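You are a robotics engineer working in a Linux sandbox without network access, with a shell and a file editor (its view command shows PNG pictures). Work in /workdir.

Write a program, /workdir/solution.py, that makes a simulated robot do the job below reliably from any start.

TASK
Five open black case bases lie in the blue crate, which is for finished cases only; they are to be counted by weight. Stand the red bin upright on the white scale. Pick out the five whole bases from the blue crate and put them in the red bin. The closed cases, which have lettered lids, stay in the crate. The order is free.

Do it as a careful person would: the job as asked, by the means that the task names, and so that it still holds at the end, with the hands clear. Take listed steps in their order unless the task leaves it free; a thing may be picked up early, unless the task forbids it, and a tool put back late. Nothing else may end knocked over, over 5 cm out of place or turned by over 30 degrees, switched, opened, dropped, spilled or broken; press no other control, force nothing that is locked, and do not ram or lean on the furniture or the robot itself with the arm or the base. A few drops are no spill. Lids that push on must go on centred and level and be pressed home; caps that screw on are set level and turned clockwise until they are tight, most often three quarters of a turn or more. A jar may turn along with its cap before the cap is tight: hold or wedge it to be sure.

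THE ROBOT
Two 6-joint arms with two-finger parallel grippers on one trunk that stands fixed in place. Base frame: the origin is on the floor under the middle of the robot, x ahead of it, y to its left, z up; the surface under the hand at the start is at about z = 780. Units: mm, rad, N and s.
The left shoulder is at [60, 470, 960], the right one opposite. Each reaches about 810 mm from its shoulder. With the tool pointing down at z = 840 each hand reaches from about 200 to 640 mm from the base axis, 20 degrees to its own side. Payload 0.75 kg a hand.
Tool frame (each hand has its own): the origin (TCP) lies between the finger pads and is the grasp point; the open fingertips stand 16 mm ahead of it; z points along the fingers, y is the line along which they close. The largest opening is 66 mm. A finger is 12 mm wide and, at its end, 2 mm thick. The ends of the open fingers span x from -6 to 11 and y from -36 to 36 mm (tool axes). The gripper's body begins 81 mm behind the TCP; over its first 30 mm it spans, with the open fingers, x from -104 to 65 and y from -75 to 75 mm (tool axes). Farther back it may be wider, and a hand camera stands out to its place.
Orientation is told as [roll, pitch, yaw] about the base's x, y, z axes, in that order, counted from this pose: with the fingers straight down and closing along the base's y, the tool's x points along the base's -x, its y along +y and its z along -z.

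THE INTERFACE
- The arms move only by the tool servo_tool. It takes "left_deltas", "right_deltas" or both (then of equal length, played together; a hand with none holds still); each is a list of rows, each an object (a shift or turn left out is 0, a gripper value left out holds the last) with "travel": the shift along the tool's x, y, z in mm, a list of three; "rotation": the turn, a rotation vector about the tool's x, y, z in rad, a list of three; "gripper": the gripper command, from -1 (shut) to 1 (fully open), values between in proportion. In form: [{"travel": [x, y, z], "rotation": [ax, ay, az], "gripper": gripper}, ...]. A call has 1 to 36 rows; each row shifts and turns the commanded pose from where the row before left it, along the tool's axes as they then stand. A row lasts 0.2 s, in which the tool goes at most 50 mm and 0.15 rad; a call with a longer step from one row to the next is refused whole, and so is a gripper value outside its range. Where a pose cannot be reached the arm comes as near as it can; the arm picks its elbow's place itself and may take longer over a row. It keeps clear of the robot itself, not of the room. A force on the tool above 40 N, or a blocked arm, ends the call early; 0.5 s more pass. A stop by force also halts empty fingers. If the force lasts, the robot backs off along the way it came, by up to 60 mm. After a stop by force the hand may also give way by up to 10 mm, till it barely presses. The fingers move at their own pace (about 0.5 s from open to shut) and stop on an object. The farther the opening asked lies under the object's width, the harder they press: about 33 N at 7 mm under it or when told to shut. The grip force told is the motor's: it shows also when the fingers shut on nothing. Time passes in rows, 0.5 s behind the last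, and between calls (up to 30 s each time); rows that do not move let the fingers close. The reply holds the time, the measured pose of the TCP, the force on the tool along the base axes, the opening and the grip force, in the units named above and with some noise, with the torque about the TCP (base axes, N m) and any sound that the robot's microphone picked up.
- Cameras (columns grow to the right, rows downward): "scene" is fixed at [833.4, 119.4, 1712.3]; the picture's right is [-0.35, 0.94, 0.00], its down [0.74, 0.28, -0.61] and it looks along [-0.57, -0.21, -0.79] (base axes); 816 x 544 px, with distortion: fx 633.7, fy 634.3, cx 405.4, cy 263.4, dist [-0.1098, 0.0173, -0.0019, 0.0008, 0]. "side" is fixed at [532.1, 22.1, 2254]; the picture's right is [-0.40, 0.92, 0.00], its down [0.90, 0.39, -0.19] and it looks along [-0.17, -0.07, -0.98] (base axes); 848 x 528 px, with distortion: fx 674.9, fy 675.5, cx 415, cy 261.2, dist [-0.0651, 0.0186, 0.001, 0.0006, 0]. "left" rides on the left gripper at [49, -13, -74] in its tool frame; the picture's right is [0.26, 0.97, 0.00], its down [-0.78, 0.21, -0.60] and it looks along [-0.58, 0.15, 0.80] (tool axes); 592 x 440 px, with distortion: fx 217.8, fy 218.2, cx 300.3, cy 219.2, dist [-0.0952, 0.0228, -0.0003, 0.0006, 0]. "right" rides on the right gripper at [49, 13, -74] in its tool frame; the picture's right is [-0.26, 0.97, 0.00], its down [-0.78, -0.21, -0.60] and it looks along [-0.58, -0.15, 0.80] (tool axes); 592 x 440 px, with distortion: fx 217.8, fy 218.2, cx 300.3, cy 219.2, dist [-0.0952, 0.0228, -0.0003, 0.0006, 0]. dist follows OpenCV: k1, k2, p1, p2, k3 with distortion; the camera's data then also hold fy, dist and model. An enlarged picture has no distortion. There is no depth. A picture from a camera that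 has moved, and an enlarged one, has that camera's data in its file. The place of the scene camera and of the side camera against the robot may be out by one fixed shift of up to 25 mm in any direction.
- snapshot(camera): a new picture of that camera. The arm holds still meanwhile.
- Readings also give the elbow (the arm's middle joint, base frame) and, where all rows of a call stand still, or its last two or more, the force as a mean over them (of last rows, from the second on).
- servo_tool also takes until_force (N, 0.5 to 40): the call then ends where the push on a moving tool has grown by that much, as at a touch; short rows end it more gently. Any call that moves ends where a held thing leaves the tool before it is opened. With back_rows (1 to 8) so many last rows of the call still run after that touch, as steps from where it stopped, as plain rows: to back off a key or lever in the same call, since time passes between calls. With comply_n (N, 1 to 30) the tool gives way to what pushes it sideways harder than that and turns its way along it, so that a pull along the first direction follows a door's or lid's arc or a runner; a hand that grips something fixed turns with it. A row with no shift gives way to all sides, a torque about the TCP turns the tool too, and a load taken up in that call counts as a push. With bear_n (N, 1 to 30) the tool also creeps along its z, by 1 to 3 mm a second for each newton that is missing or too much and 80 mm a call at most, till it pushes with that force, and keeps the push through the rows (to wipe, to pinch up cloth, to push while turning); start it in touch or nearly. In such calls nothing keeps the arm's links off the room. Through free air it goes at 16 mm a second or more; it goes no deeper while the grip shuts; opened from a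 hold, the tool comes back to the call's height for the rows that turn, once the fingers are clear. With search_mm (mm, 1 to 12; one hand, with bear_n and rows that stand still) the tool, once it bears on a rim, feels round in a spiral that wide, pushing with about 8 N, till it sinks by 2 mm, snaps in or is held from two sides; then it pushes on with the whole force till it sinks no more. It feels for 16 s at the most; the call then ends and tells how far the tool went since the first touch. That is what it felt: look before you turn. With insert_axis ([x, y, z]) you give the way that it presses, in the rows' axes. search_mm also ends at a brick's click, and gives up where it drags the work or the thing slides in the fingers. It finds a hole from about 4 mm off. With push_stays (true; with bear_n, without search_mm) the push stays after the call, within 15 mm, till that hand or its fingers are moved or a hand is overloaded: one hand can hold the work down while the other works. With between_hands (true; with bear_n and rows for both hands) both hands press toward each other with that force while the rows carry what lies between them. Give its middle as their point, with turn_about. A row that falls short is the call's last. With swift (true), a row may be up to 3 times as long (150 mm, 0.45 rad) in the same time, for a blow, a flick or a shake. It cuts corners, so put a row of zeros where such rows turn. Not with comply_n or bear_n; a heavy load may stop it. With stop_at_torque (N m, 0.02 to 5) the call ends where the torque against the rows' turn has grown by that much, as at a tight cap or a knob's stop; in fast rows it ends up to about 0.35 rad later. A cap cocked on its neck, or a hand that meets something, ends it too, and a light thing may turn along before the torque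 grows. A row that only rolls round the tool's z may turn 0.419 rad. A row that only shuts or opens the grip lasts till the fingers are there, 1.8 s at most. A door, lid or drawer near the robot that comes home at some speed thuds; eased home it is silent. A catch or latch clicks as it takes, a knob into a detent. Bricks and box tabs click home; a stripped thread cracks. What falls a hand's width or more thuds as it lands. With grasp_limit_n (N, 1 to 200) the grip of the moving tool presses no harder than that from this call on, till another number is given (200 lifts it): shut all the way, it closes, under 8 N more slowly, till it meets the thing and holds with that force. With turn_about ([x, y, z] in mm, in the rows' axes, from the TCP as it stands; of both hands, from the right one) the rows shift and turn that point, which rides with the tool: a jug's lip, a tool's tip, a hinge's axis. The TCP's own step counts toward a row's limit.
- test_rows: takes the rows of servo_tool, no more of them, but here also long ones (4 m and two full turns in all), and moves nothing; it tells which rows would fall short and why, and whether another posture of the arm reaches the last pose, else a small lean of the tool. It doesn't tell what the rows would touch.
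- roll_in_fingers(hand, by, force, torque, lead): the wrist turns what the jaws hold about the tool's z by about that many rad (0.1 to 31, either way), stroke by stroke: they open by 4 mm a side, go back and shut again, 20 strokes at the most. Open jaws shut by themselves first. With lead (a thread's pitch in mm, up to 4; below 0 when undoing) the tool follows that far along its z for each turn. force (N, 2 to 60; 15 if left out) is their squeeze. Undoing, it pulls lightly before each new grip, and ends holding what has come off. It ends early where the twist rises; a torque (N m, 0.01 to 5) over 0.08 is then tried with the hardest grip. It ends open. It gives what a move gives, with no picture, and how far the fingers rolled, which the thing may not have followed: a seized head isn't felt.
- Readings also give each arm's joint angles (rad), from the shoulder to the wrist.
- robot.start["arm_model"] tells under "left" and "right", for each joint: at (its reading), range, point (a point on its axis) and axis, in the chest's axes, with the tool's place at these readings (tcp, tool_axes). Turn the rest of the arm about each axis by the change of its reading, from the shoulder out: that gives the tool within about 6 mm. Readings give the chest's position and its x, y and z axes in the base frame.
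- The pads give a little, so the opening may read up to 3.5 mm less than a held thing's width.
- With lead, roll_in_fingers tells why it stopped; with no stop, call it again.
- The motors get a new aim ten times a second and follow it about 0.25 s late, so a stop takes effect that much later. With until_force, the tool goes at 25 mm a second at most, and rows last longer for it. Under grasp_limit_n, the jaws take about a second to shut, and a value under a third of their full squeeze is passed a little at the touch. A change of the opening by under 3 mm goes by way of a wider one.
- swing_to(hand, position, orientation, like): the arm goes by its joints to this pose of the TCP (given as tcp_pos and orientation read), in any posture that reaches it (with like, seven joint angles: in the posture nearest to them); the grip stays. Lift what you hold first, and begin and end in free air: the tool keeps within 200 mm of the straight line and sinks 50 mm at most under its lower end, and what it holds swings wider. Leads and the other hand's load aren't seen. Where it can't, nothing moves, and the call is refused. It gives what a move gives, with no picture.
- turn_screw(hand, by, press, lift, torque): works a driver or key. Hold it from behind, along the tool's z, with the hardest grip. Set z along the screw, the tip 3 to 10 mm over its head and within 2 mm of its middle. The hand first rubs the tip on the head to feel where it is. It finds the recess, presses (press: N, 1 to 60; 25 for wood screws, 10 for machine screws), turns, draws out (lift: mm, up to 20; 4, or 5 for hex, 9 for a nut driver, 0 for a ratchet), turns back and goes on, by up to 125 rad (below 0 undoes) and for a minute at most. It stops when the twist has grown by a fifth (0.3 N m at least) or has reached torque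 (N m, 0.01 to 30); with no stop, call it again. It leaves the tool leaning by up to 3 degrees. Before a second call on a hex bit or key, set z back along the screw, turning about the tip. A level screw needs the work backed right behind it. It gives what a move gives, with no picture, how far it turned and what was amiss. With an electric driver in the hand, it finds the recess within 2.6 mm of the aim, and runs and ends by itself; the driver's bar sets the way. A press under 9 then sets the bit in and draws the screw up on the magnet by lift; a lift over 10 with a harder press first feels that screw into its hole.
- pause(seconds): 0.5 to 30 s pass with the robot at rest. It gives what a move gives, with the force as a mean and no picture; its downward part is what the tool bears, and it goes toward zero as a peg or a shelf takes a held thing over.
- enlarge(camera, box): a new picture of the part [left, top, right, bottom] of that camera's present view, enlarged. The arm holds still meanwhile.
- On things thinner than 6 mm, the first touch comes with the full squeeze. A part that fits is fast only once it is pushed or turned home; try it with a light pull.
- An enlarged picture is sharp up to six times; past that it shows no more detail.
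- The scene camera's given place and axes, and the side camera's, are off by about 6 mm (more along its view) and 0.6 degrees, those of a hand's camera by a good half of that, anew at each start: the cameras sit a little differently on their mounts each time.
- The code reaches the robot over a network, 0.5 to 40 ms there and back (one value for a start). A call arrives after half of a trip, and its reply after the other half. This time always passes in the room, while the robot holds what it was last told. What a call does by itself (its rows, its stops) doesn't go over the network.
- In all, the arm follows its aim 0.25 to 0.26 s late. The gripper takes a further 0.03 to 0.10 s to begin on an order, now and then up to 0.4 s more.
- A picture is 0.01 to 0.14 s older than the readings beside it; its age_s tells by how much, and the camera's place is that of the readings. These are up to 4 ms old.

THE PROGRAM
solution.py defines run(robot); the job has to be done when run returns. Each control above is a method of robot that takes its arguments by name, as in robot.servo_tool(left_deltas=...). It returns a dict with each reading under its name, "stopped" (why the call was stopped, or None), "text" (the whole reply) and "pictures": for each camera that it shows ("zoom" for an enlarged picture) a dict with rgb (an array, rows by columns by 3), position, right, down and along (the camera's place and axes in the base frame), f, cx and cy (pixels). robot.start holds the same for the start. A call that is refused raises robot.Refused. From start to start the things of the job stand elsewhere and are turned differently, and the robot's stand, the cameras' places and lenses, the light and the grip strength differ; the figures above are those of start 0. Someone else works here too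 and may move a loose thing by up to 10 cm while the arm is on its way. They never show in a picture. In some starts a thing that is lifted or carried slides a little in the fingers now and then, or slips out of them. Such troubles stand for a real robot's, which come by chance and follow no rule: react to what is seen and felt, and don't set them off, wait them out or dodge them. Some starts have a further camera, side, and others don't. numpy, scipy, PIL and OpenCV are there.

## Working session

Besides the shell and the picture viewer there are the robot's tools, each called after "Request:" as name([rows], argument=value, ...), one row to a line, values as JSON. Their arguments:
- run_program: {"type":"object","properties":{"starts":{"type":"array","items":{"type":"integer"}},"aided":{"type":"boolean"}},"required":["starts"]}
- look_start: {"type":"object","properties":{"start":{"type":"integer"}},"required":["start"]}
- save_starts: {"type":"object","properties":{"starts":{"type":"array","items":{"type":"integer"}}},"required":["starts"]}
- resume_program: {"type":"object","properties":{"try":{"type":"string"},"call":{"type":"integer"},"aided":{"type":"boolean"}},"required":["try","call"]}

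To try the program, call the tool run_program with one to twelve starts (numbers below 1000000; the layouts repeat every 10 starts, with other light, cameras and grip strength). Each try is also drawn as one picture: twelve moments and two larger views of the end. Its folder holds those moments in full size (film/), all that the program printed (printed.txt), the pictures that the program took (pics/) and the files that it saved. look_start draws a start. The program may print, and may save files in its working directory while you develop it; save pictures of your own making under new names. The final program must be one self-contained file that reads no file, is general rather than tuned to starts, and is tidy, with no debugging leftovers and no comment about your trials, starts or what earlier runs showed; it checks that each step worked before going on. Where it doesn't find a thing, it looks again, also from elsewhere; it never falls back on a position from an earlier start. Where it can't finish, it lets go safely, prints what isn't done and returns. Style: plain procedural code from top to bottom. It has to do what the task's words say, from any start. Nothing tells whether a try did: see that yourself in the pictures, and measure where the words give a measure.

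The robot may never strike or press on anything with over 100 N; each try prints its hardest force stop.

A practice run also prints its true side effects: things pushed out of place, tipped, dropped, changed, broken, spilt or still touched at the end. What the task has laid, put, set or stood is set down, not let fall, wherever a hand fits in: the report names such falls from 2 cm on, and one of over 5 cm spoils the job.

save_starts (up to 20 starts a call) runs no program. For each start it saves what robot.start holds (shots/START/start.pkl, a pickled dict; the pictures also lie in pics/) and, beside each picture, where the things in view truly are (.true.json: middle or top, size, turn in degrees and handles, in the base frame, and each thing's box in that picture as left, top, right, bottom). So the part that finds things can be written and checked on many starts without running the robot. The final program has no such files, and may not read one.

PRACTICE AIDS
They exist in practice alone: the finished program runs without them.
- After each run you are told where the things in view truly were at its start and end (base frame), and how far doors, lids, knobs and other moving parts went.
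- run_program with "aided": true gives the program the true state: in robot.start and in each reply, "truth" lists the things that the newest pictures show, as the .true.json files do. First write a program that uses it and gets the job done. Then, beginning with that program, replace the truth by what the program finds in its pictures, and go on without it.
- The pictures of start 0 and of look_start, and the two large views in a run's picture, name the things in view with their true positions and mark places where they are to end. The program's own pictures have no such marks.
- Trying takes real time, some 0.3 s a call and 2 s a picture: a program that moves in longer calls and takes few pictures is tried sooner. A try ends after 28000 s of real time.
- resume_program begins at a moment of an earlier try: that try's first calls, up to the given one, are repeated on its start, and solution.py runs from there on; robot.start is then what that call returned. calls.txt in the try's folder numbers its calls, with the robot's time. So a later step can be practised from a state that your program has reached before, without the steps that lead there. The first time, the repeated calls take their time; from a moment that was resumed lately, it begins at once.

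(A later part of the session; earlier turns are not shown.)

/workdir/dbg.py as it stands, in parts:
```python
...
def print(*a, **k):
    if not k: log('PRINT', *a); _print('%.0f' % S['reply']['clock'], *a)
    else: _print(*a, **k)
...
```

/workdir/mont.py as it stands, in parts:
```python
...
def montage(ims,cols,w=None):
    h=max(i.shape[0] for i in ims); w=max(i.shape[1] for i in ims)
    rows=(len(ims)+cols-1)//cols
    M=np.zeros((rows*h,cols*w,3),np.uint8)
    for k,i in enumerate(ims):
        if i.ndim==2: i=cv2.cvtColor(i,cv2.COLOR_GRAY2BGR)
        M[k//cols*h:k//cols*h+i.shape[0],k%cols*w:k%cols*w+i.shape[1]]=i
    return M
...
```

```bash
cd /workdir; md5sum solution.py; ls runs/020_start103 runs/020_start103/film; ls runs/020_start103/pics | head -8; ls runs/020_start103/pics | wc -l; head -5 runs/020_start103/calls.txt | cut -c1-200; grep -ihE 'heard|thud' runs/020_start*/calls.txt | cut -c1-160 | head -20; cat mont.py
```

```text
5c9c5f56031be590540eb52dd383f2e2  solution.py
runs/020_start103:
calls.txt
film
film.png
pics
printed.txt
solution.py

runs/020_start103/film:
00_0s.png
01_33s.png
02_54s.png
03_91s.png
04_116s.png
05_150s.png
06_214s.png
07_273s.png
08_340s.png
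09_477s.png
10_593s.png
11_708s.png
000_left.json
000_left.png
000_right.json
000_right.png
000_scene.json
000_scene.png
000_side.json
000_side.png
212
1 2.2 s servo_tool
2 4.6 s servo_tool
3 4.7 s enlarge
4 5.6 s enlarge
5 6.8 s enlarge
import cv2,numpy as np,sys
def montage(ims,cols,w=None):
    h=max(i.shape[0] for i in ims); w=max(i.shape[1] for i in ims)
    rows=(len(ims)+cols-1)//cols
    M=np.zeros((rows*h,cols*w,3),np.uint8)
    for k,i in enumerate(ims):
        if i.ndim==2: i=cv2.cvtColor(i,cv2.COLOR_GRAY2BGR)
        M[k//cols*h:k//cols*h+i.shape[0],k%cols*w:k%cols*w+i.shape[1]]=i
    return M
if __name__=='__main__':
    out,cols=sys.argv[1],int(sys.argv[2])
    cv2.imwrite(out,montage([cv2.imread(f) for f in sys.argv[3:]],cols))
```

```bash
cd /workdir && python3 - <<'E'
import glob,cv2,numpy as np
from mont import montage
ims=[]
for d in sorted(glob.glob('runs/020_*')):
    f=sorted(glob.glob(d+'/film/*.png'))[-1]; i=cv2.imread(f); i=cv2.resize(i,(480,320),interpolation=cv2.INTER_AREA)
    i=(255*(i/255.)**0.7).astype(np.uint8); cv2.putText(i,d[-3:],(5,22),0,.8,(0,255,255),2); ims.append(i)
cv2.imwrite('v/ends.png',montage(ims,4))
for s in ('103','108'):
    print(s,[f.split('/')[-1][:-4] for f in sorted(glob.glob(f'runs/020_start{s}/pics/*.png'))][4:12])
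    fs=sorted(glob.glob(f'runs/020_start{s}/pics/*.png'))[4:]
    ims=[]
    for k,f in enumerate(fs):
        if k<25: continue
        i=cv2.imread(f); i=cv2.resize(i,(176,130),interpolation=cv2.INTER_AREA); i=(255*(i/255.)**0.7).astype(np.uint8)
        cv2.putText(i,f.split('/')[-1][:3],(2,14),0,.5,(0,255,255),1); ims.append(i)
    cv2.imwrite(f'v/seq{s}.png',montage(ims,10))
E
```

```text
103 ['003_zoom', '004_zoom', '006_zoom', '011_zoom', '013_zoom', '018_zoom', '020_zoom', '026_zoom']
108 ['003_zoom', '004_zoom', '005_zoom', '011_zoom', '013_zoom', '018_zoom', '020_zoom', '026_zoom']
```

View /workdir/v/ends.png

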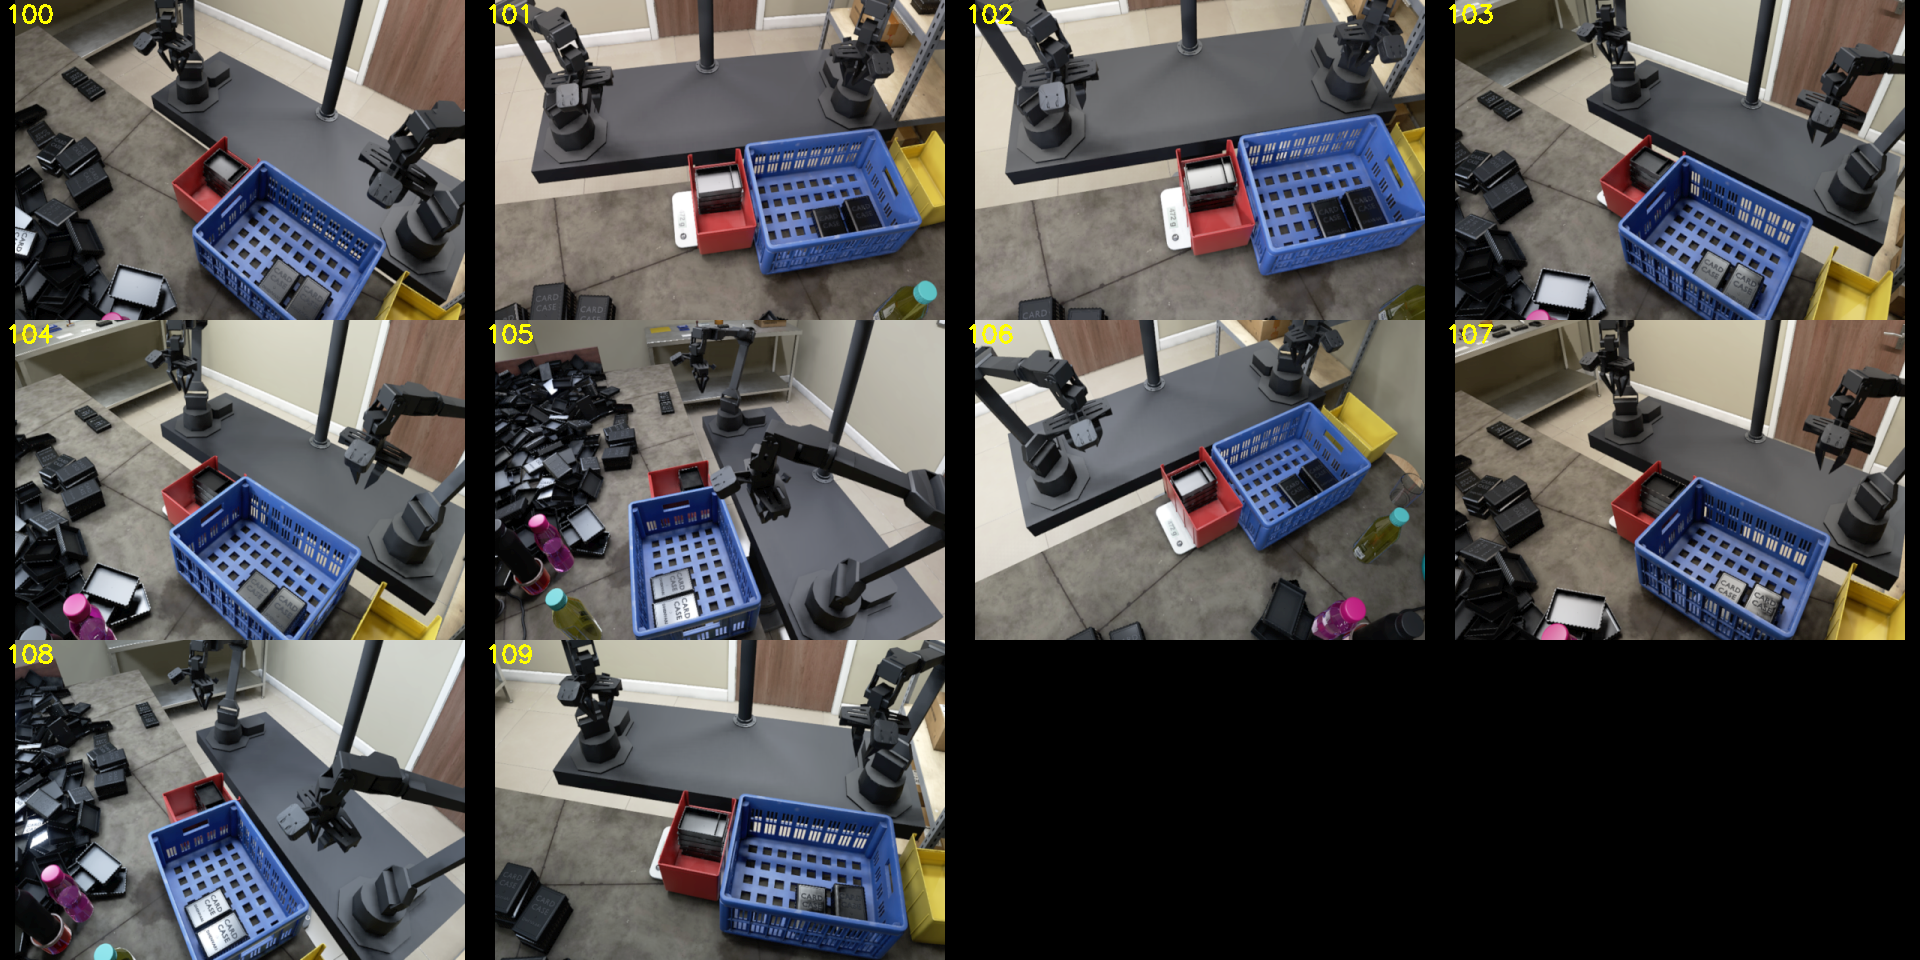

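View /workdir/v/seq103.png

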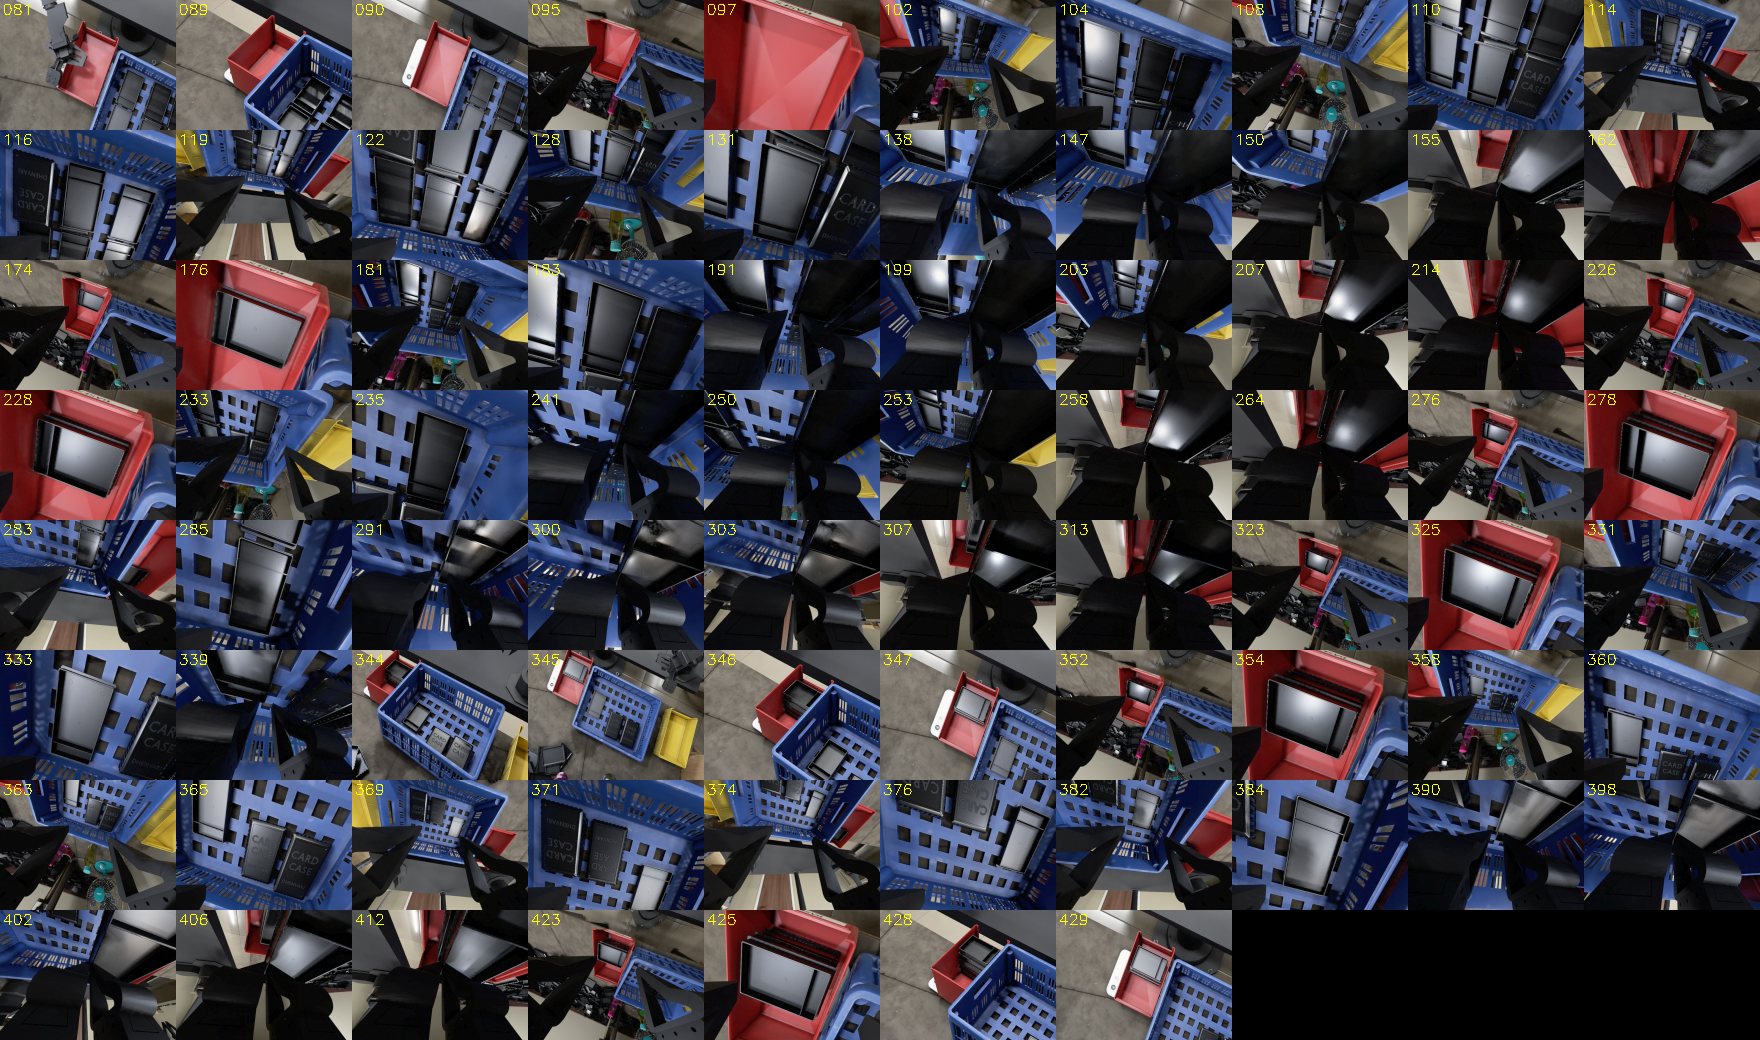

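View /workdir/v/seq108.png

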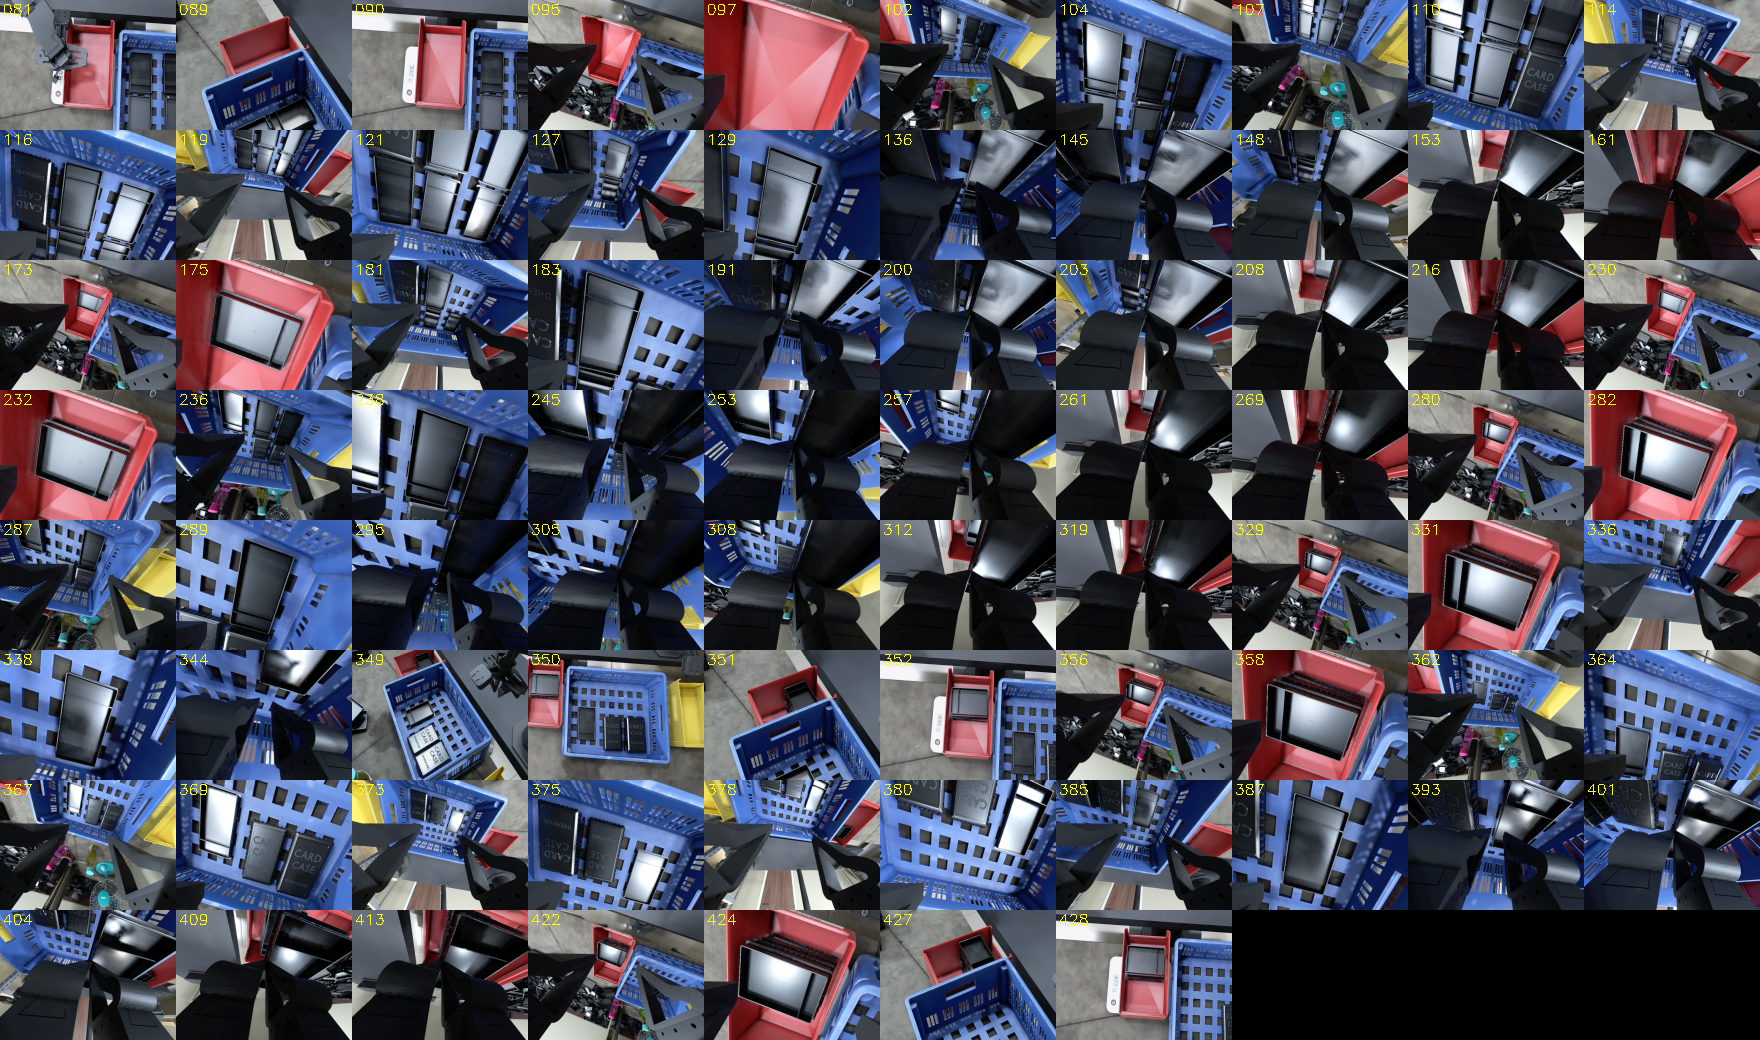

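Request:
run_program(starts=[210,321,432,543,654,765,876,987,1098,1209], aided=false)

```text
start 210: the program ran to its end; ended at 597 s after 333 calls; force stops 0; side effects: none; picture: runs/021_start210/film.png
truly, at the start (base frame, mm): parts bin middle [359.0, -397.0, 842.0], turned -23.0 degrees; scale pan top [320.0, -92.0, 798.0], turned 0.0 degrees; case base middle [425.0, 90.0, 803.0], turned 0.0 degrees; case base middle [290.0, 209.0, 803.0], turned 0.0 degrees; case base middle [295.0, 90.0, 803.0], turned 0.0 degrees; case base middle [426.0, 211.0, 828.0], turned 3.0 degrees; case base middle [292.0, 308.0, 804.0], turned 3.0 degrees; finished case crate middle [360.0, 200.0, 865.0], turned -90.0 degrees; ribbed case lid middle [416.0, 221.0, 806.0], turned 2.0 degrees; ribbed case lid middle [416.0, 314.0, 831.0], turned 1.0 degrees; card case middle [416.0, 221.0, 803.0], turned 2.0 degrees; card case middle [416.0, 314.0, 829.0], turned 1.0 degrees; ribbed case lid middle [417.0, 315.0, 806.0], turned -1.0 degrees; scale middle [320.0, -110.0, 789.0], turned 0.0 degrees; card case middle [417.0, 315.0, 804.0], turned -1.0 degrees; scale tare button middle [375.0, -196.0, 799.0], slid to -0.0 (shut 0.0, open 2.0)
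truly, at the end (base frame, mm): parts bin middle [309.0, -91.0, 860.0], turned -90.0 degrees; scale pan top [320.0, -92.0, 798.0], turned 0.0 degrees; case base middle [272.0, -91.0, 813.0], turned 89.0 degrees; case base middle [273.0, -92.0, 858.0], turned -90.0 degrees; case base middle [272.0, -89.0, 903.0], turned 90.0 degrees; case base middle [272.0, -91.0, 836.0], turned 89.0 degrees; case base middle [272.0, -91.0, 881.0], turned -90.0 degrees; ribbed case lid middle [416.0, 314.0, 832.0], turned 2.0 degrees; finished case crate middle [360.0, 200.0, 865.0], turned -90.0 degrees; card case middle [416.0, 314.0, 829.0], turned 2.0 degrees; ribbed case lid middle [417.0, 315.0, 807.0], turned -1.0 degrees; card case middle [416.0, 315.0, 803.0], turned -1.0 degrees; ribbed case lid middle [417.0, 221.0, 806.0], turned 2.0 degrees; scale tare button middle [375.0, -196.0, 799.0], slid to -0.0 (shut 0.0, open 2.0); parts bin middle [330.0, 550.0, 842.0], turned -87.0 degrees; card case middle [417.0, 221.0, 803.0], turned 2.0 degrees
truly, parts that move: scale tare button slides from 0 (shut) to 2 (open) mm: -0 at the start, -0 to -0 on the way, -0 at the end
Done: the bin stands on the scale with the five bases in it.

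start 321: the program ran to its end; ended at 588 s after 338 calls; force stops 0; side effects: none; picture: runs/021_start321/film.png
truly, at the start (base frame, mm): parts bin middle [334.0, -365.0, 842.0], turned 93.0 degrees; scale pan top [370.0, -42.0, 798.0], turned 0.0 degrees; case base middle [475.0, 140.0, 803.0], turned 0.0 degrees; case base middle [340.0, 259.0, 803.0], turned 0.0 degrees; case base middle [345.0, 140.0, 803.0], turned 0.0 degrees; case base middle [476.0, 261.0, 828.0], turned 3.0 degrees; case base middle [342.0, 358.0, 804.0], turned 3.0 degrees; scale middle [370.0, -60.0, 789.0], turned 0.0 degrees; finished case crate middle [410.0, 250.0, 865.0], turned -90.0 degrees; scale tare button middle [425.0, -146.0, 799.0], slid to -0.0 (shut 0.0, open 2.0); ribbed case lid middle [466.0, 271.0, 806.0], turned 2.0 degrees; card case middle [466.0, 271.0, 803.0], turned 2.0 degrees; ribbed case lid middle [466.0, 364.0, 831.0], turned 1.0 degrees; card case middle [466.0, 364.0, 829.0], turned 1.0 degrees; ribbed case lid middle [467.0, 365.0, 806.0], turned -1.0 degrees; card case middle [466.0, 365.0, 804.0], turned -1.0 degrees
truly, at the end (base frame, mm): parts bin middle [368.0, -37.0, 860.0], turned -89.0 degrees; scale pan top [370.0, -42.0, 798.0], turned 0.0 degrees; case base middle [330.0, -35.0, 813.0], turned 89.0 degrees; case base middle [334.0, -40.0, 858.0], turned -89.0 degrees; case base middle [335.0, -35.0, 903.0], turned 91.0 degrees; case base middle [331.0, -37.0, 836.0], turned 90.0 degrees; case base middle [334.0, -39.0, 881.0], turned -89.0 degrees; finished case crate middle [410.0, 250.0, 865.0], turned -90.0 degrees; ribbed case lid middle [465.0, 364.0, 832.0], turned 2.0 degrees; card case middle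 [465.0, 364.0, 829.0], turned 2.0 degrees; ribbed case lid middle [466.0, 364.0, 807.0], turned 0.0 degrees; ribbed case lid middle [466.0, 271.0, 806.0], turned 2.0 degrees; card case middle [466.0, 365.0, 803.0], turned -1.0 degrees; card case middle [466.0, 271.0, 803.0], turned 2.0 degrees; scale tare button middle [425.0, -146.0, 799.0], slid to -0.0 (shut 0.0, open 2.0); parts bin middle [380.0, 600.0, 842.0], turned -87.0 degrees
truly, parts that move: scale tare button slides from 0 (shut) to 2 (open) mm: -0 at the start, -0 to -0 on the way, -0 at the end
Done: the bin stands on the scale with the five bases in it.

start 432: the program ran to its end; ended at 571 s after 332 calls; force stops 0; side effects: none; picture: runs/021_start432/film.png
truly, at the start (base frame, mm): parts bin middle [352.0, -304.0, 842.0], turned -79.0 degrees; scale pan top [370.0, -42.0, 798.0], turned 0.0 degrees; case base middle [475.0, 140.0, 803.0], turned 0.0 degrees; case base middle [340.0, 259.0, 803.0], turned 0.0 degrees; case base middle [345.0, 140.0, 803.0], turned 0.0 degrees; case base middle [477.0, 261.0, 828.0], turned 3.0 degrees; case base middle [342.0, 358.0, 804.0], turned 3.0 degrees; scale middle [370.0, -60.0, 789.0], turned 0.0 degrees; finished case crate middle [410.0, 250.0, 865.0], turned -90.0 degrees; scale tare button middle [425.0, -146.0, 799.0], slid to -0.0 (shut 0.0, open 2.0); ribbed case lid middle [466.0, 271.0, 806.0], turned 2.0 degrees; card case middle [466.0, 271.0, 803.0], turned 2.0 degrees; ribbed case lid middle [466.0, 364.0, 831.0], turned 1.0 degrees; card case middle [466.0, 364.0, 829.0], turned 1.0 degrees; ribbed case lid middle [467.0, 365.0, 806.0], turned -1.0 degrees; card case middle [467.0, 365.0, 804.0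], turned -1.0 degrees
truly, at the end (base frame, mm): parts bin middle [366.0, -35.0, 860.0], turned -89.0 degrees; scale pan top [370.0, -42.0, 798.0], turned 0.0 degrees; case base middle [330.0, -30.0, 813.0], turned 91.0 degrees; case base middle [333.0, -35.0, 858.0], turned -89.0 degrees; case base middle [330.0, -34.0, 903.0], turned 91.0 degrees; case base middle [330.0, -39.0, 836.0], turned 90.0 degrees; case base middle [330.0, -36.0, 881.0], turned -89.0 degrees; finished case crate middle [410.0, 250.0, 865.0], turned -90.0 degrees; ribbed case lid middle [476.0, 364.0, 832.0], turned 2.0 degrees; card case middle [476.0, 364.0, 829.0], turned 2.0 degrees; ribbed case lid middle [468.0, 364.0, 807.0], turned 0.0 degrees; ribbed case lid middle [466.0, 271.0, 806.0], turned 2.0 degrees; card case middle [468.0, 365.0, 803.0], turned 0.0 degrees; card case middle [466.0, 271.0, 803.0], turned 2.0 degrees; scale tare button middle [425.0, -146.0, 799.0], slid to -0.0 (shut 0.0, open 2.0); parts bin middle [380.0, 600.0, 842.0], turned -87.0 degrees
truly, parts that move: scale tare button slides from 0 (shut) to 2 (open) mm: -0 at the start, -0 to -0 on the way, -0 at the end
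Done: the bin stands on the scale with the five bases in it.

start 543: the program ran to its end; ended at 685 s after 368 calls; force stops 0; side effects: none; picture: runs/021_start543/film.png
truly, at the start (base frame, mm): parts bin middle [372.0, -381.0, 842.0], turned -1.0 degrees; scale pan top [420.0, -92.0, 798.0], turned 0.0 degrees; case base middle [525.0, 90.0, 803.0], turned 0.0 degrees; case base middle [390.0, 209.0, 803.0], turned 0.0 degrees; case base middle [395.0, 90.0, 803.0], turned 0.0 degrees; case base middle [526.0, 211.0, 828.0], turned 3.0 degrees; case base middle [392.0, 308.0, 804.0], turned 3.0 degrees; finished case crate middle [460.0, 200.0, 865.0], turned -90.0 degrees; scale middle [420.0, -110.0, 789.0], turned 0.0 degrees; scale tare button middle [475.0, -196.0, 799.0], slid to -0.0 (shut 0.0, open 2.0); ribbed case lid middle [516.0, 221.0, 806.0], turned 2.0 degrees; ribbed case lid middle [516.0, 314.0, 831.0], turned 1.0 degrees; card case middle [516.0, 314.0, 829.0], turned 1.0 degrees; ribbed case lid middle [517.0, 315.0, 806.0], turned -1.0 degrees; card case middle [517.0, 315.0, 804.0], turned -1.0 degrees
truly, at the end (base frame, mm): parts bin middle [395.0, -87.0, 860.0], turned -89.0 degrees; scale pan top [420.0, -92.0, 798.0], turned 0.0 degrees; case base middle [358.0, -87.0, 858.0], turned 89.0 degrees; case base middle [357.0, -93.0, 836.0], turned -90.0 degrees; case base middle [358.0, -88.0, 881.0], turned 90.0 degrees; case base middle [354.0, -89.0, 813.0], turned 90.0 degrees; case base middle [360.0, -85.0, 903.0], turned 91.0 degrees; finished case crate middle [459.0, 200.0, 865.0], turned -90.0 degrees; ribbed case lid middle [515.0, 314.0, 832.0], turned 2.0 degrees; card case middle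 [515.0, 314.0, 829.0], turned 2.0 degrees; ribbed case lid middle [515.0, 315.0, 807.0], turned -1.0 degrees; parts bin middle [430.0, 550.0, 842.0], turned -87.0 degrees; scale tare button middle [475.0, -196.0, 799.0], slid to -0.0 (shut 0.0, open 2.0); card case middle [515.0, 315.0, 803.0], turned -1.0 degrees; ribbed case lid middle [517.0, 221.0, 806.0], turned 2.0 degrees; scale middle [420.0, -110.0, 789.0], turned 0.0 degrees
truly, parts that move: scale tare button slides from 0 (shut) to 2 (open) mm: -0 at the start, -0 to -0 on the way, -0 at the end
Looking again, since the right arm stopped in row 1 (right hand): the held thing left the tool; the commanded pose is now the measured one
Done: the bin stands on the scale with the five bases in it.

start 654: the program ran to its end; ended at 626 s after 340 calls; force stops 0; side effects: none; picture: runs/021_start654/film.png
truly, at the start (base frame, mm): parts bin middle [361.0, -402.0, 842.0], turned 12.0 degrees; scale pan top [370.0, -92.0, 798.0], turned 0.0 degrees; case base middle [475.0, 90.0, 803.0], turned 0.0 degrees; case base middle [340.0, 209.0, 803.0], turned 0.0 degrees; case base middle [345.0, 90.0, 803.0], turned 0.0 degrees; case base middle [476.0, 211.0, 828.0], turned 3.0 degrees; case base middle [342.0, 308.0, 804.0], turned 3.0 degrees; finished case crate middle [410.0, 200.0, 865.0], turned -90.0 degrees; scale middle [370.0, -110.0, 789.0], turned 0.0 degrees; scale tare button middle [425.0, -196.0, 799.0], slid to -0.0 (shut 0.0, open 2.0); ribbed case lid middle [466.0, 221.0, 806.0], turned 2.0 degrees; ribbed case lid middle [466.0, 314.0, 831.0], turned 1.0 degrees; card case middle [466.0, 314.0, 829.0], turned 1.0 degrees; ribbed case lid middle [467.0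, 315.0, 806.0], turned -1.0 degrees; card case middle [467.0, 315.0, 804.0], turned -1.0 degrees
truly, at the end (base frame, mm): parts bin middle [351.0, -88.0, 860.0], turned -90.0 degrees; scale pan top [370.0, -92.0, 798.0], turned 0.0 degrees; case base middle [316.0, -84.0, 836.0], turned 89.0 degrees; case base middle [315.0, -90.0, 858.0], turned -90.0 degrees; case base middle [314.0, -87.0, 903.0], turned 90.0 degrees; case base middle [318.0, -85.0, 813.0], turned 90.0 degrees; case base middle [316.0, -89.0, 881.0], turned -90.0 degrees; finished case crate middle [410.0, 200.0, 865.0], turned -90.0 degrees; ribbed case lid middle [467.0, 313.0, 832.0], turned 2.0 degrees; card case middle [467.0, 313.0, 829.0], turned 2.0 degrees; ribbed case lid middle [466.0, 314.0, 807.0], turned 0.0 degrees; scale tare button middle [425.0, -196.0, 799.0], slid to -0.0 (shut 0.0, open 2.0); card case middle [466.0, 314.0, 803.0], turned 0.0 degrees; parts bin middle [380.0, 550.0, 842.0], turned -87.0 degrees; ribbed case lid middle [467.0, 221.0, 806.0], turned 2.0 degrees; scale middle [370.0, -110.0, 789.0], turned 0.0 degrees
truly, parts that move: scale tare button slides from 0 (shut) to 2 (open) mm: -0 at the start, -0 to -0 on the way, -0 at the end
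Done: the bin stands on the scale with the five bases in it.

start 765: the program ran to its end; ended at 599 s after 335 calls; force stops 0; side effects: none; picture: runs/021_start765/film.png
truly, at the start (base frame, mm): parts bin middle [375.0, -409.0, 842.0], turned 82.0 degrees; scale pan top [370.0, -42.0, 798.0], turned 0.0 degrees; case base middle [475.0, 140.0, 803.0], turned 0.0 degrees; case base middle [340.0, 259.0, 803.0], turned 0.0 degrees; case base middle [345.0, 140.0, 803.0], turned 0.0 degrees; case base middle [476.0, 261.0, 828.0], turned 3.0 degrees; case base middle [342.0, 358.0, 804.0], turned 3.0 degrees; finished case crate middle [410.0, 250.0, 865.0], turned -90.0 degrees; scale middle [370.0, -60.0, 789.0], turned 0.0 degrees; ribbed case lid middle [466.0, 271.0, 806.0], turned 2.0 degrees; scale tare button middle [425.0, -146.0, 799.0], slid to -0.0 (shut 0.0, open 2.0); card case middle [466.0, 271.0, 803.0], turned 2.0 degrees; ribbed case lid middle [466.0, 364.0, 831.0], turned 1.0 degrees; card case middle [466.0, 364.0, 829.0], turned 1.0 degrees; ribbed case lid middle [467.0, 365.0, 806.0], turned -1.0 degrees; card case middle [466.0, 365.0, 804.0], turned -1.0 degrees
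truly, at the end (base frame, mm): parts bin middle [376.0, -35.0, 860.0], turned -90.0 degrees; scale pan top [370.0, -42.0, 798.0], turned 0.0 degrees; case base middle [341.0, -34.0, 813.0], turned 89.0 degrees; case base middle [339.0, -34.0, 858.0], turned -90.0 degrees; case base middle [338.0, -33.0, 903.0], turned 90.0 degrees; case base middle [341.0, -31.0, 836.0], turned 90.0 degrees; case base middle [339.0, -37.0, 881.0], turned -90.0 degrees; finished case crate middle [410.0, 250.0, 865.0], turned -90.0 degrees; ribbed case lid middle [466.0, 364.0, 832.0], turned 2.0 degrees; card case middle [466.0, 364.0, 829.0], turned 2.0 degrees; ribbed case lid middle [466.0, 365.0, 807.0], turned -1.0 degrees; ribbed case lid middle [467.0, 271.0, 806.0], turned 2.0 degrees; card case middle [466.0, 365.0, 803.0], turned -1.0 degrees; card case middle [467.0, 271.0, 803.0], turned 2.0 degrees; scale tare button middle [425.0, -146.0, 799.0], slid to -0.0 (shut 0.0, open 2.0); parts bin middle [380.0, 600.0, 842.0], turned -87.0 degrees
truly, parts that move: scale tare button slides from 0 (shut) to 2 (open) mm: -0 at the start, -0 to -0 on the way, -0 at the end
Done: the bin stands on the scale with the five bases in it.

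start 876: the program ran to its end; ended at 610 s after 325 calls; force stops 0; side effects: none; picture: runs/021_start876/film.png
truly, at the start (base frame, mm): parts bin middle [390.0, -344.0, 842.0], turned -85.0 degrees; scale pan top [370.0, -92.0, 798.0], turned 0.0 degrees; case base middle [475.0, 90.0, 803.0], turned 0.0 degrees; case base middle [340.0, 209.0, 803.0], turned 0.0 degrees; case base middle [345.0, 90.0, 803.0], turned 0.0 degrees; case base middle [476.0, 211.0, 828.0], turned 3.0 degrees; case base middle [342.0, 308.0, 804.0], turned 3.0 degrees; finished case crate middle [410.0, 200.0, 865.0], turned -90.0 degrees; scale middle [370.0, -110.0, 789.0], turned 0.0 degrees; scale tare button middle [425.0, -196.0, 799.0], slid to -0.0 (shut 0.0, open 2.0); ribbed case lid middle [466.0, 221.0, 806.0], turned 2.0 degrees; ribbed case lid middle [466.0, 314.0, 831.0], turned 1.0 degrees; card case middle [466.0, 221.0, 803.0], turned 2.0 degrees; card case middle [466.0, 314.0, 829.0], turned 1.0 degrees; ribbed case lid middle [467.0, 315.0, 806.0], turned -1.0 degrees; card case middle [467.0, 315.0, 804.0], turned -1.0 degrees
truly, at the end (base frame, mm): parts bin middle [353.0, -90.0, 860.0], turned -89.0 degrees; scale pan top [370.0, -92.0, 798.0], turned 0.0 degrees; case base middle [317.0, -90.0, 813.0], turned 90.0 degrees; case base middle [318.0, -91.0, 858.0], turned -88.0 degrees; case base middle [318.0, -89.0, 881.0], turned 91.0 degrees; case base middle [318.0, -90.0, 836.0], turned 90.0 degrees; case base middle [319.0, -89.0, 903.0], turned 92.0 degrees; finished case crate middle [410.0, 200.0, 865.0], turned -90.0 degrees; ribbed case lid middle [466.0, 314.0, 832.0], turned 1.0 degrees; card case middle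 [466.0, 314.0, 829.0], turned 1.0 degrees; ribbed case lid middle [466.0, 315.0, 807.0], turned -1.0 degrees; scale tare button middle [425.0, -196.0, 799.0], slid to -0.0 (shut 0.0, open 2.0); card case middle [466.0, 315.0, 803.0], turned -1.0 degrees; parts bin middle [380.0, 550.0, 842.0], turned -87.0 degrees; ribbed case lid middle [467.0, 221.0, 806.0], turned 2.0 degrees; card case middle [467.0, 221.0, 803.0], turned 2.0 degrees
truly, parts that move: scale tare button slides from 0 (shut) to 2 (open) mm: -0 at the start, -0 to -0 on the way, -0 at the end
Done: the bin stands on the scale with the five bases in it.

start 987: the program ran to its end; ended at 650 s after 362 calls; force stops 0; side effects: none; picture: runs/021_start987/film.png
truly, at the start (base frame, mm): parts bin middle [352.0, -382.0, 842.0], turned 133.0 degrees; scale pan top [370.0, -92.0, 798.0], turned 0.0 degrees; case base middle [475.0, 90.0, 803.0], turned 0.0 degrees; case base middle [340.0, 209.0, 803.0], turned 0.0 degrees; case base middle [345.0, 90.0, 803.0], turned 0.0 degrees; case base middle [476.0, 211.0, 828.0], turned 3.0 degrees; case base middle [342.0, 308.0, 804.0], turned 3.0 degrees; scale middle [370.0, -110.0, 789.0], turned 0.0 degrees; finished case crate middle [410.0, 200.0, 865.0], turned -90.0 degrees; scale tare button middle [425.0, -196.0, 799.0], slid to -0.0 (shut 0.0, open 2.0); ribbed case lid middle [466.0, 221.0, 806.0], turned 2.0 degrees; card case middle [466.0, 221.0, 803.0], turned 2.0 degrees; ribbed case lid middle [466.0, 314.0, 831.0], turned 1.0 degrees; card case middle [466.0, 314.0, 829.0], turned 1.0 degrees; ribbed case lid middle [467.0, 315.0, 806.0], turned -1.0 degrees; card case middle [467.0, 315.0, 804.0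], turned -1.0 degrees
truly, at the end (base frame, mm): parts bin middle [354.0, -91.0, 860.0], turned -90.0 degrees; scale pan top [370.0, -92.0, 798.0], turned 0.0 degrees; case base middle [315.0, -93.0, 813.0], turned 90.0 degrees; case base middle [318.0, -91.0, 858.0], turned -90.0 degrees; case base middle [318.0, -89.0, 881.0], turned 90.0 degrees; case base middle [317.0, -89.0, 836.0], turned 89.0 degrees; case base middle [319.0, -88.0, 903.0], turned 91.0 degrees; finished case crate middle [407.0, 200.0, 865.0], turned -90.0 degrees; ribbed case lid middle [462.0, 314.0, 832.0], turned 2.0 degrees; card case middle [462.0, 314.0, 829.0], turned 2.0 degrees; ribbed case lid middle [463.0, 315.0, 807.0], turned 0.0 degrees; scale tare button middle [425.0, -196.0, 799.0], slid to -0.0 (shut 0.0, open 2.0); card case middle [463.0, 315.0, 803.0], turned -1.0 degrees; parts bin middle [380.0, 550.0, 842.0], turned -87.0 degrees; ribbed case lid middle [464.0, 222.0, 806.0], turned 3.0 degrees; card case middle [464.0, 222.0, 803.0], turned 3.0 degrees
truly, parts that move: scale tare button slides from 0 (shut) to 2 (open) mm: -0 at the start, -0 to -0 on the way, -0 at the end
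Looking again, since the bin has been moved
Done: the bin stands on the scale with the five bases in it.

start 1098: the program ran to its end; ended at 618 s after 335 calls; force stops 0; side effects: none; picture: runs/021_start1098/film.png
truly, at the start (base frame, mm): parts bin middle [361.0, -410.0, 842.0], turned 91.0 degrees; scale pan top [370.0, -92.0, 798.0], turned 0.0 degrees; case base middle [475.0, 90.0, 803.0], turned 0.0 degrees; case base middle [340.0, 209.0, 803.0], turned 0.0 degrees; case base middle [345.0, 90.0, 803.0], turned 0.0 degrees; case base middle [476.0, 211.0, 828.0], turned 3.0 degrees; case base middle [342.0, 308.0, 804.0], turned 3.0 degrees; scale middle [370.0, -110.0, 789.0], turned 0.0 degrees; finished case crate middle [410.0, 200.0, 865.0], turned -90.0 degrees; scale tare button middle [425.0, -196.0, 799.0], slid to -0.0 (shut 0.0, open 2.0); ribbed case lid middle [466.0, 221.0, 806.0], turned 2.0 degrees; card case middle [466.0, 221.0, 803.0], turned 2.0 degrees; ribbed case lid middle [466.0, 314.0, 831.0], turned 1.0 degrees; card case middle [466.0, 314.0, 829.0], turned 1.0 degrees; ribbed case lid middle [467.0, 315.0, 806.0], turned -1.0 degrees; card case middle [467.0, 315.0, 804.0], turned -1.0 degrees
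truly, at the end (base frame, mm): parts bin middle [353.0, -88.0, 860.0], turned -90.0 degrees; scale pan top [370.0, -92.0, 798.0], turned 0.0 degrees; case base middle [318.0, -87.0, 813.0], turned 89.0 degrees; case base middle [318.0, -89.0, 858.0], turned -90.0 degrees; case base middle [316.0, -86.0, 881.0], turned 90.0 degrees; case base middle [318.0, -86.0, 836.0], turned 89.0 degrees; case base middle [317.0, -86.0, 903.0], turned 90.0 degrees; finished case crate middle [410.0, 200.0, 865.0], turned -90.0 degrees; ribbed case lid middle [466.0, 313.0, 832.0], turned 2.0 degrees; card case middle [466.0, 313.0, 829.0], turned 2.0 degrees; ribbed case lid middle [466.0, 315.0, 807.0], turned -1.0 degrees; card case middle [466.0, 315.0, 803.0], turned -1.0 degrees; parts bin middle [380.0, 550.0, 842.0], turned -87.0 degrees; ribbed case lid middle [467.0, 221.0, 806.0], turned 2.0 degrees; scale tare button middle [425.0, -196.0, 799.0], slid to -0.0 (shut 0.0, open 2.0); card case middle [467.0, 221.0, 803.0], turned 2.0 degrees
truly, parts that move: scale tare button slides from 0 (shut) to 2 (open) mm: -0 at the start, -0 to -0 on the way, -0 at the end
Done: the bin stands on the scale with the five bases in it.

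start 1209: the program ran to its end; ended at 651 s after 378 calls; force stops 0; side effects: none; picture: runs/021_start1209/film.png
truly, at the start (base frame, mm): parts bin middle [322.0, -327.0, 842.0], turned 13.0 degrees; scale pan top [370.0, -42.0, 798.0], turned 0.0 degrees; case base middle [475.0, 140.0, 803.0], turned 0.0 degrees; case base middle [340.0, 259.0, 803.0], turned 0.0 degrees; case base middle [345.0, 140.0, 803.0], turned 0.0 degrees; case base middle [477.0, 261.0, 828.0], turned 3.0 degrees; case base middle [342.0, 358.0, 804.0], turned 3.0 degrees; finished case crate middle [410.0, 250.0, 865.0], turned -90.0 degrees; scale middle [370.0, -60.0, 789.0], turned 0.0 degrees; scale tare button middle [425.0, -146.0, 799.0], slid to -0.0 (shut 0.0, open 2.0); ribbed case lid middle [466.0, 271.0, 806.0], turned 2.0 degrees; card case middle [466.0, 271.0, 803.0], turned 2.0 degrees; ribbed case lid middle [466.0, 364.0, 831.0], turned 1.0 degrees; card case middle [466.0, 364.0, 829.0], turned 1.0 degrees; ribbed case lid middle [467.0, 365.0, 806.0], turned -1.0 degrees; card case middle [467.0, 365.0, 804.0], turned -1.0 degrees
truly, at the end (base frame, mm): parts bin middle [370.0, -35.0, 860.0], turned -88.0 degrees; scale pan top [370.0, -42.0, 798.0], turned 0.0 degrees; case base middle [336.0, -38.0, 813.0], turned 91.0 degrees; case base middle [333.0, -35.0, 858.0], turned -88.0 degrees; case base middle [337.0, -36.0, 903.0], turned 91.0 degrees; case base middle [335.0, -35.0, 836.0], turned 92.0 degrees; case base middle [337.0, -36.0, 881.0], turned -89.0 degrees; finished case crate middle [410.0, 250.0, 865.0], turned -90.0 degrees; ribbed case lid middle [466.0, 364.0, 832.0], turned 2.0 degrees; card case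 middle [466.0, 364.0, 829.0], turned 2.0 degrees; ribbed case lid middle [466.0, 364.0, 807.0], turned 0.0 degrees; ribbed case lid middle [466.0, 271.0, 806.0], turned 2.0 degrees; card case middle [466.0, 364.0, 803.0], turned -1.0 degrees; card case middle [466.0, 271.0, 803.0], turned 2.0 degrees; scale tare button middle [425.0, -146.0, 799.0], slid to -0.0 (shut 0.0, open 2.0); parts bin middle [380.0, 600.0, 842.0], turned -87.0 degrees
truly, parts that move: scale tare button slides from 0 (shut) to 2 (open) mm: -0 at the start, -0 to -0 on the way, -0 at the end
Done: the bin stands on the scale with the five bases in it.
```

```bash
cd /workdir; md5sum solution.py; python3 - <<'E'
import glob,cv2,numpy as np
from mont import montage
def g(f,size,txt):
    i=cv2.resize(cv2.imread(f),size,interpolation=cv2.INTER_AREA); i=(255*(i/255.)**0.7).astype(np.uint8); cv2.putText(i,txt,(3,16),0,.55,(0,255,255),2); return i
cv2.imwrite('v/ends.png',montage([g(sorted(glob.glob(d+'/film/*.png'))[-1],(330,220),d.split('start')[1]) for d in sorted(glob.glob('runs/021_*'))],5))
ims=[]
for s in ('543','987','1209'):
    fs=sorted(glob.glob(f'runs/021_start{s}/pics/*.png'))[4:]
    print(s,len(fs)); ims+=[g(f,(168,124),s+':'+f.split('/')[-1][:3]) for f in fs[11:41]]
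cv2.imwrite('v/seq.png',montage(ims,10))
E
for s in 543 1209 109; do d=$(ls -d runs/02?_start$s); echo $s $(awk '{print $4}' $d/calls.txt | sort | uniq -c | tr -s ' \n' ' '); done
```

```text
5c9c5f56031be590540eb52dd383f2e2  solution.py
543 92
987 93
1209 96
543 92 enlarge 75 pause 201 servo_tool
1209 96 enlarge 77 pause 205 servo_tool
109 85 enlarge 71 pause 176 servo_tool
```

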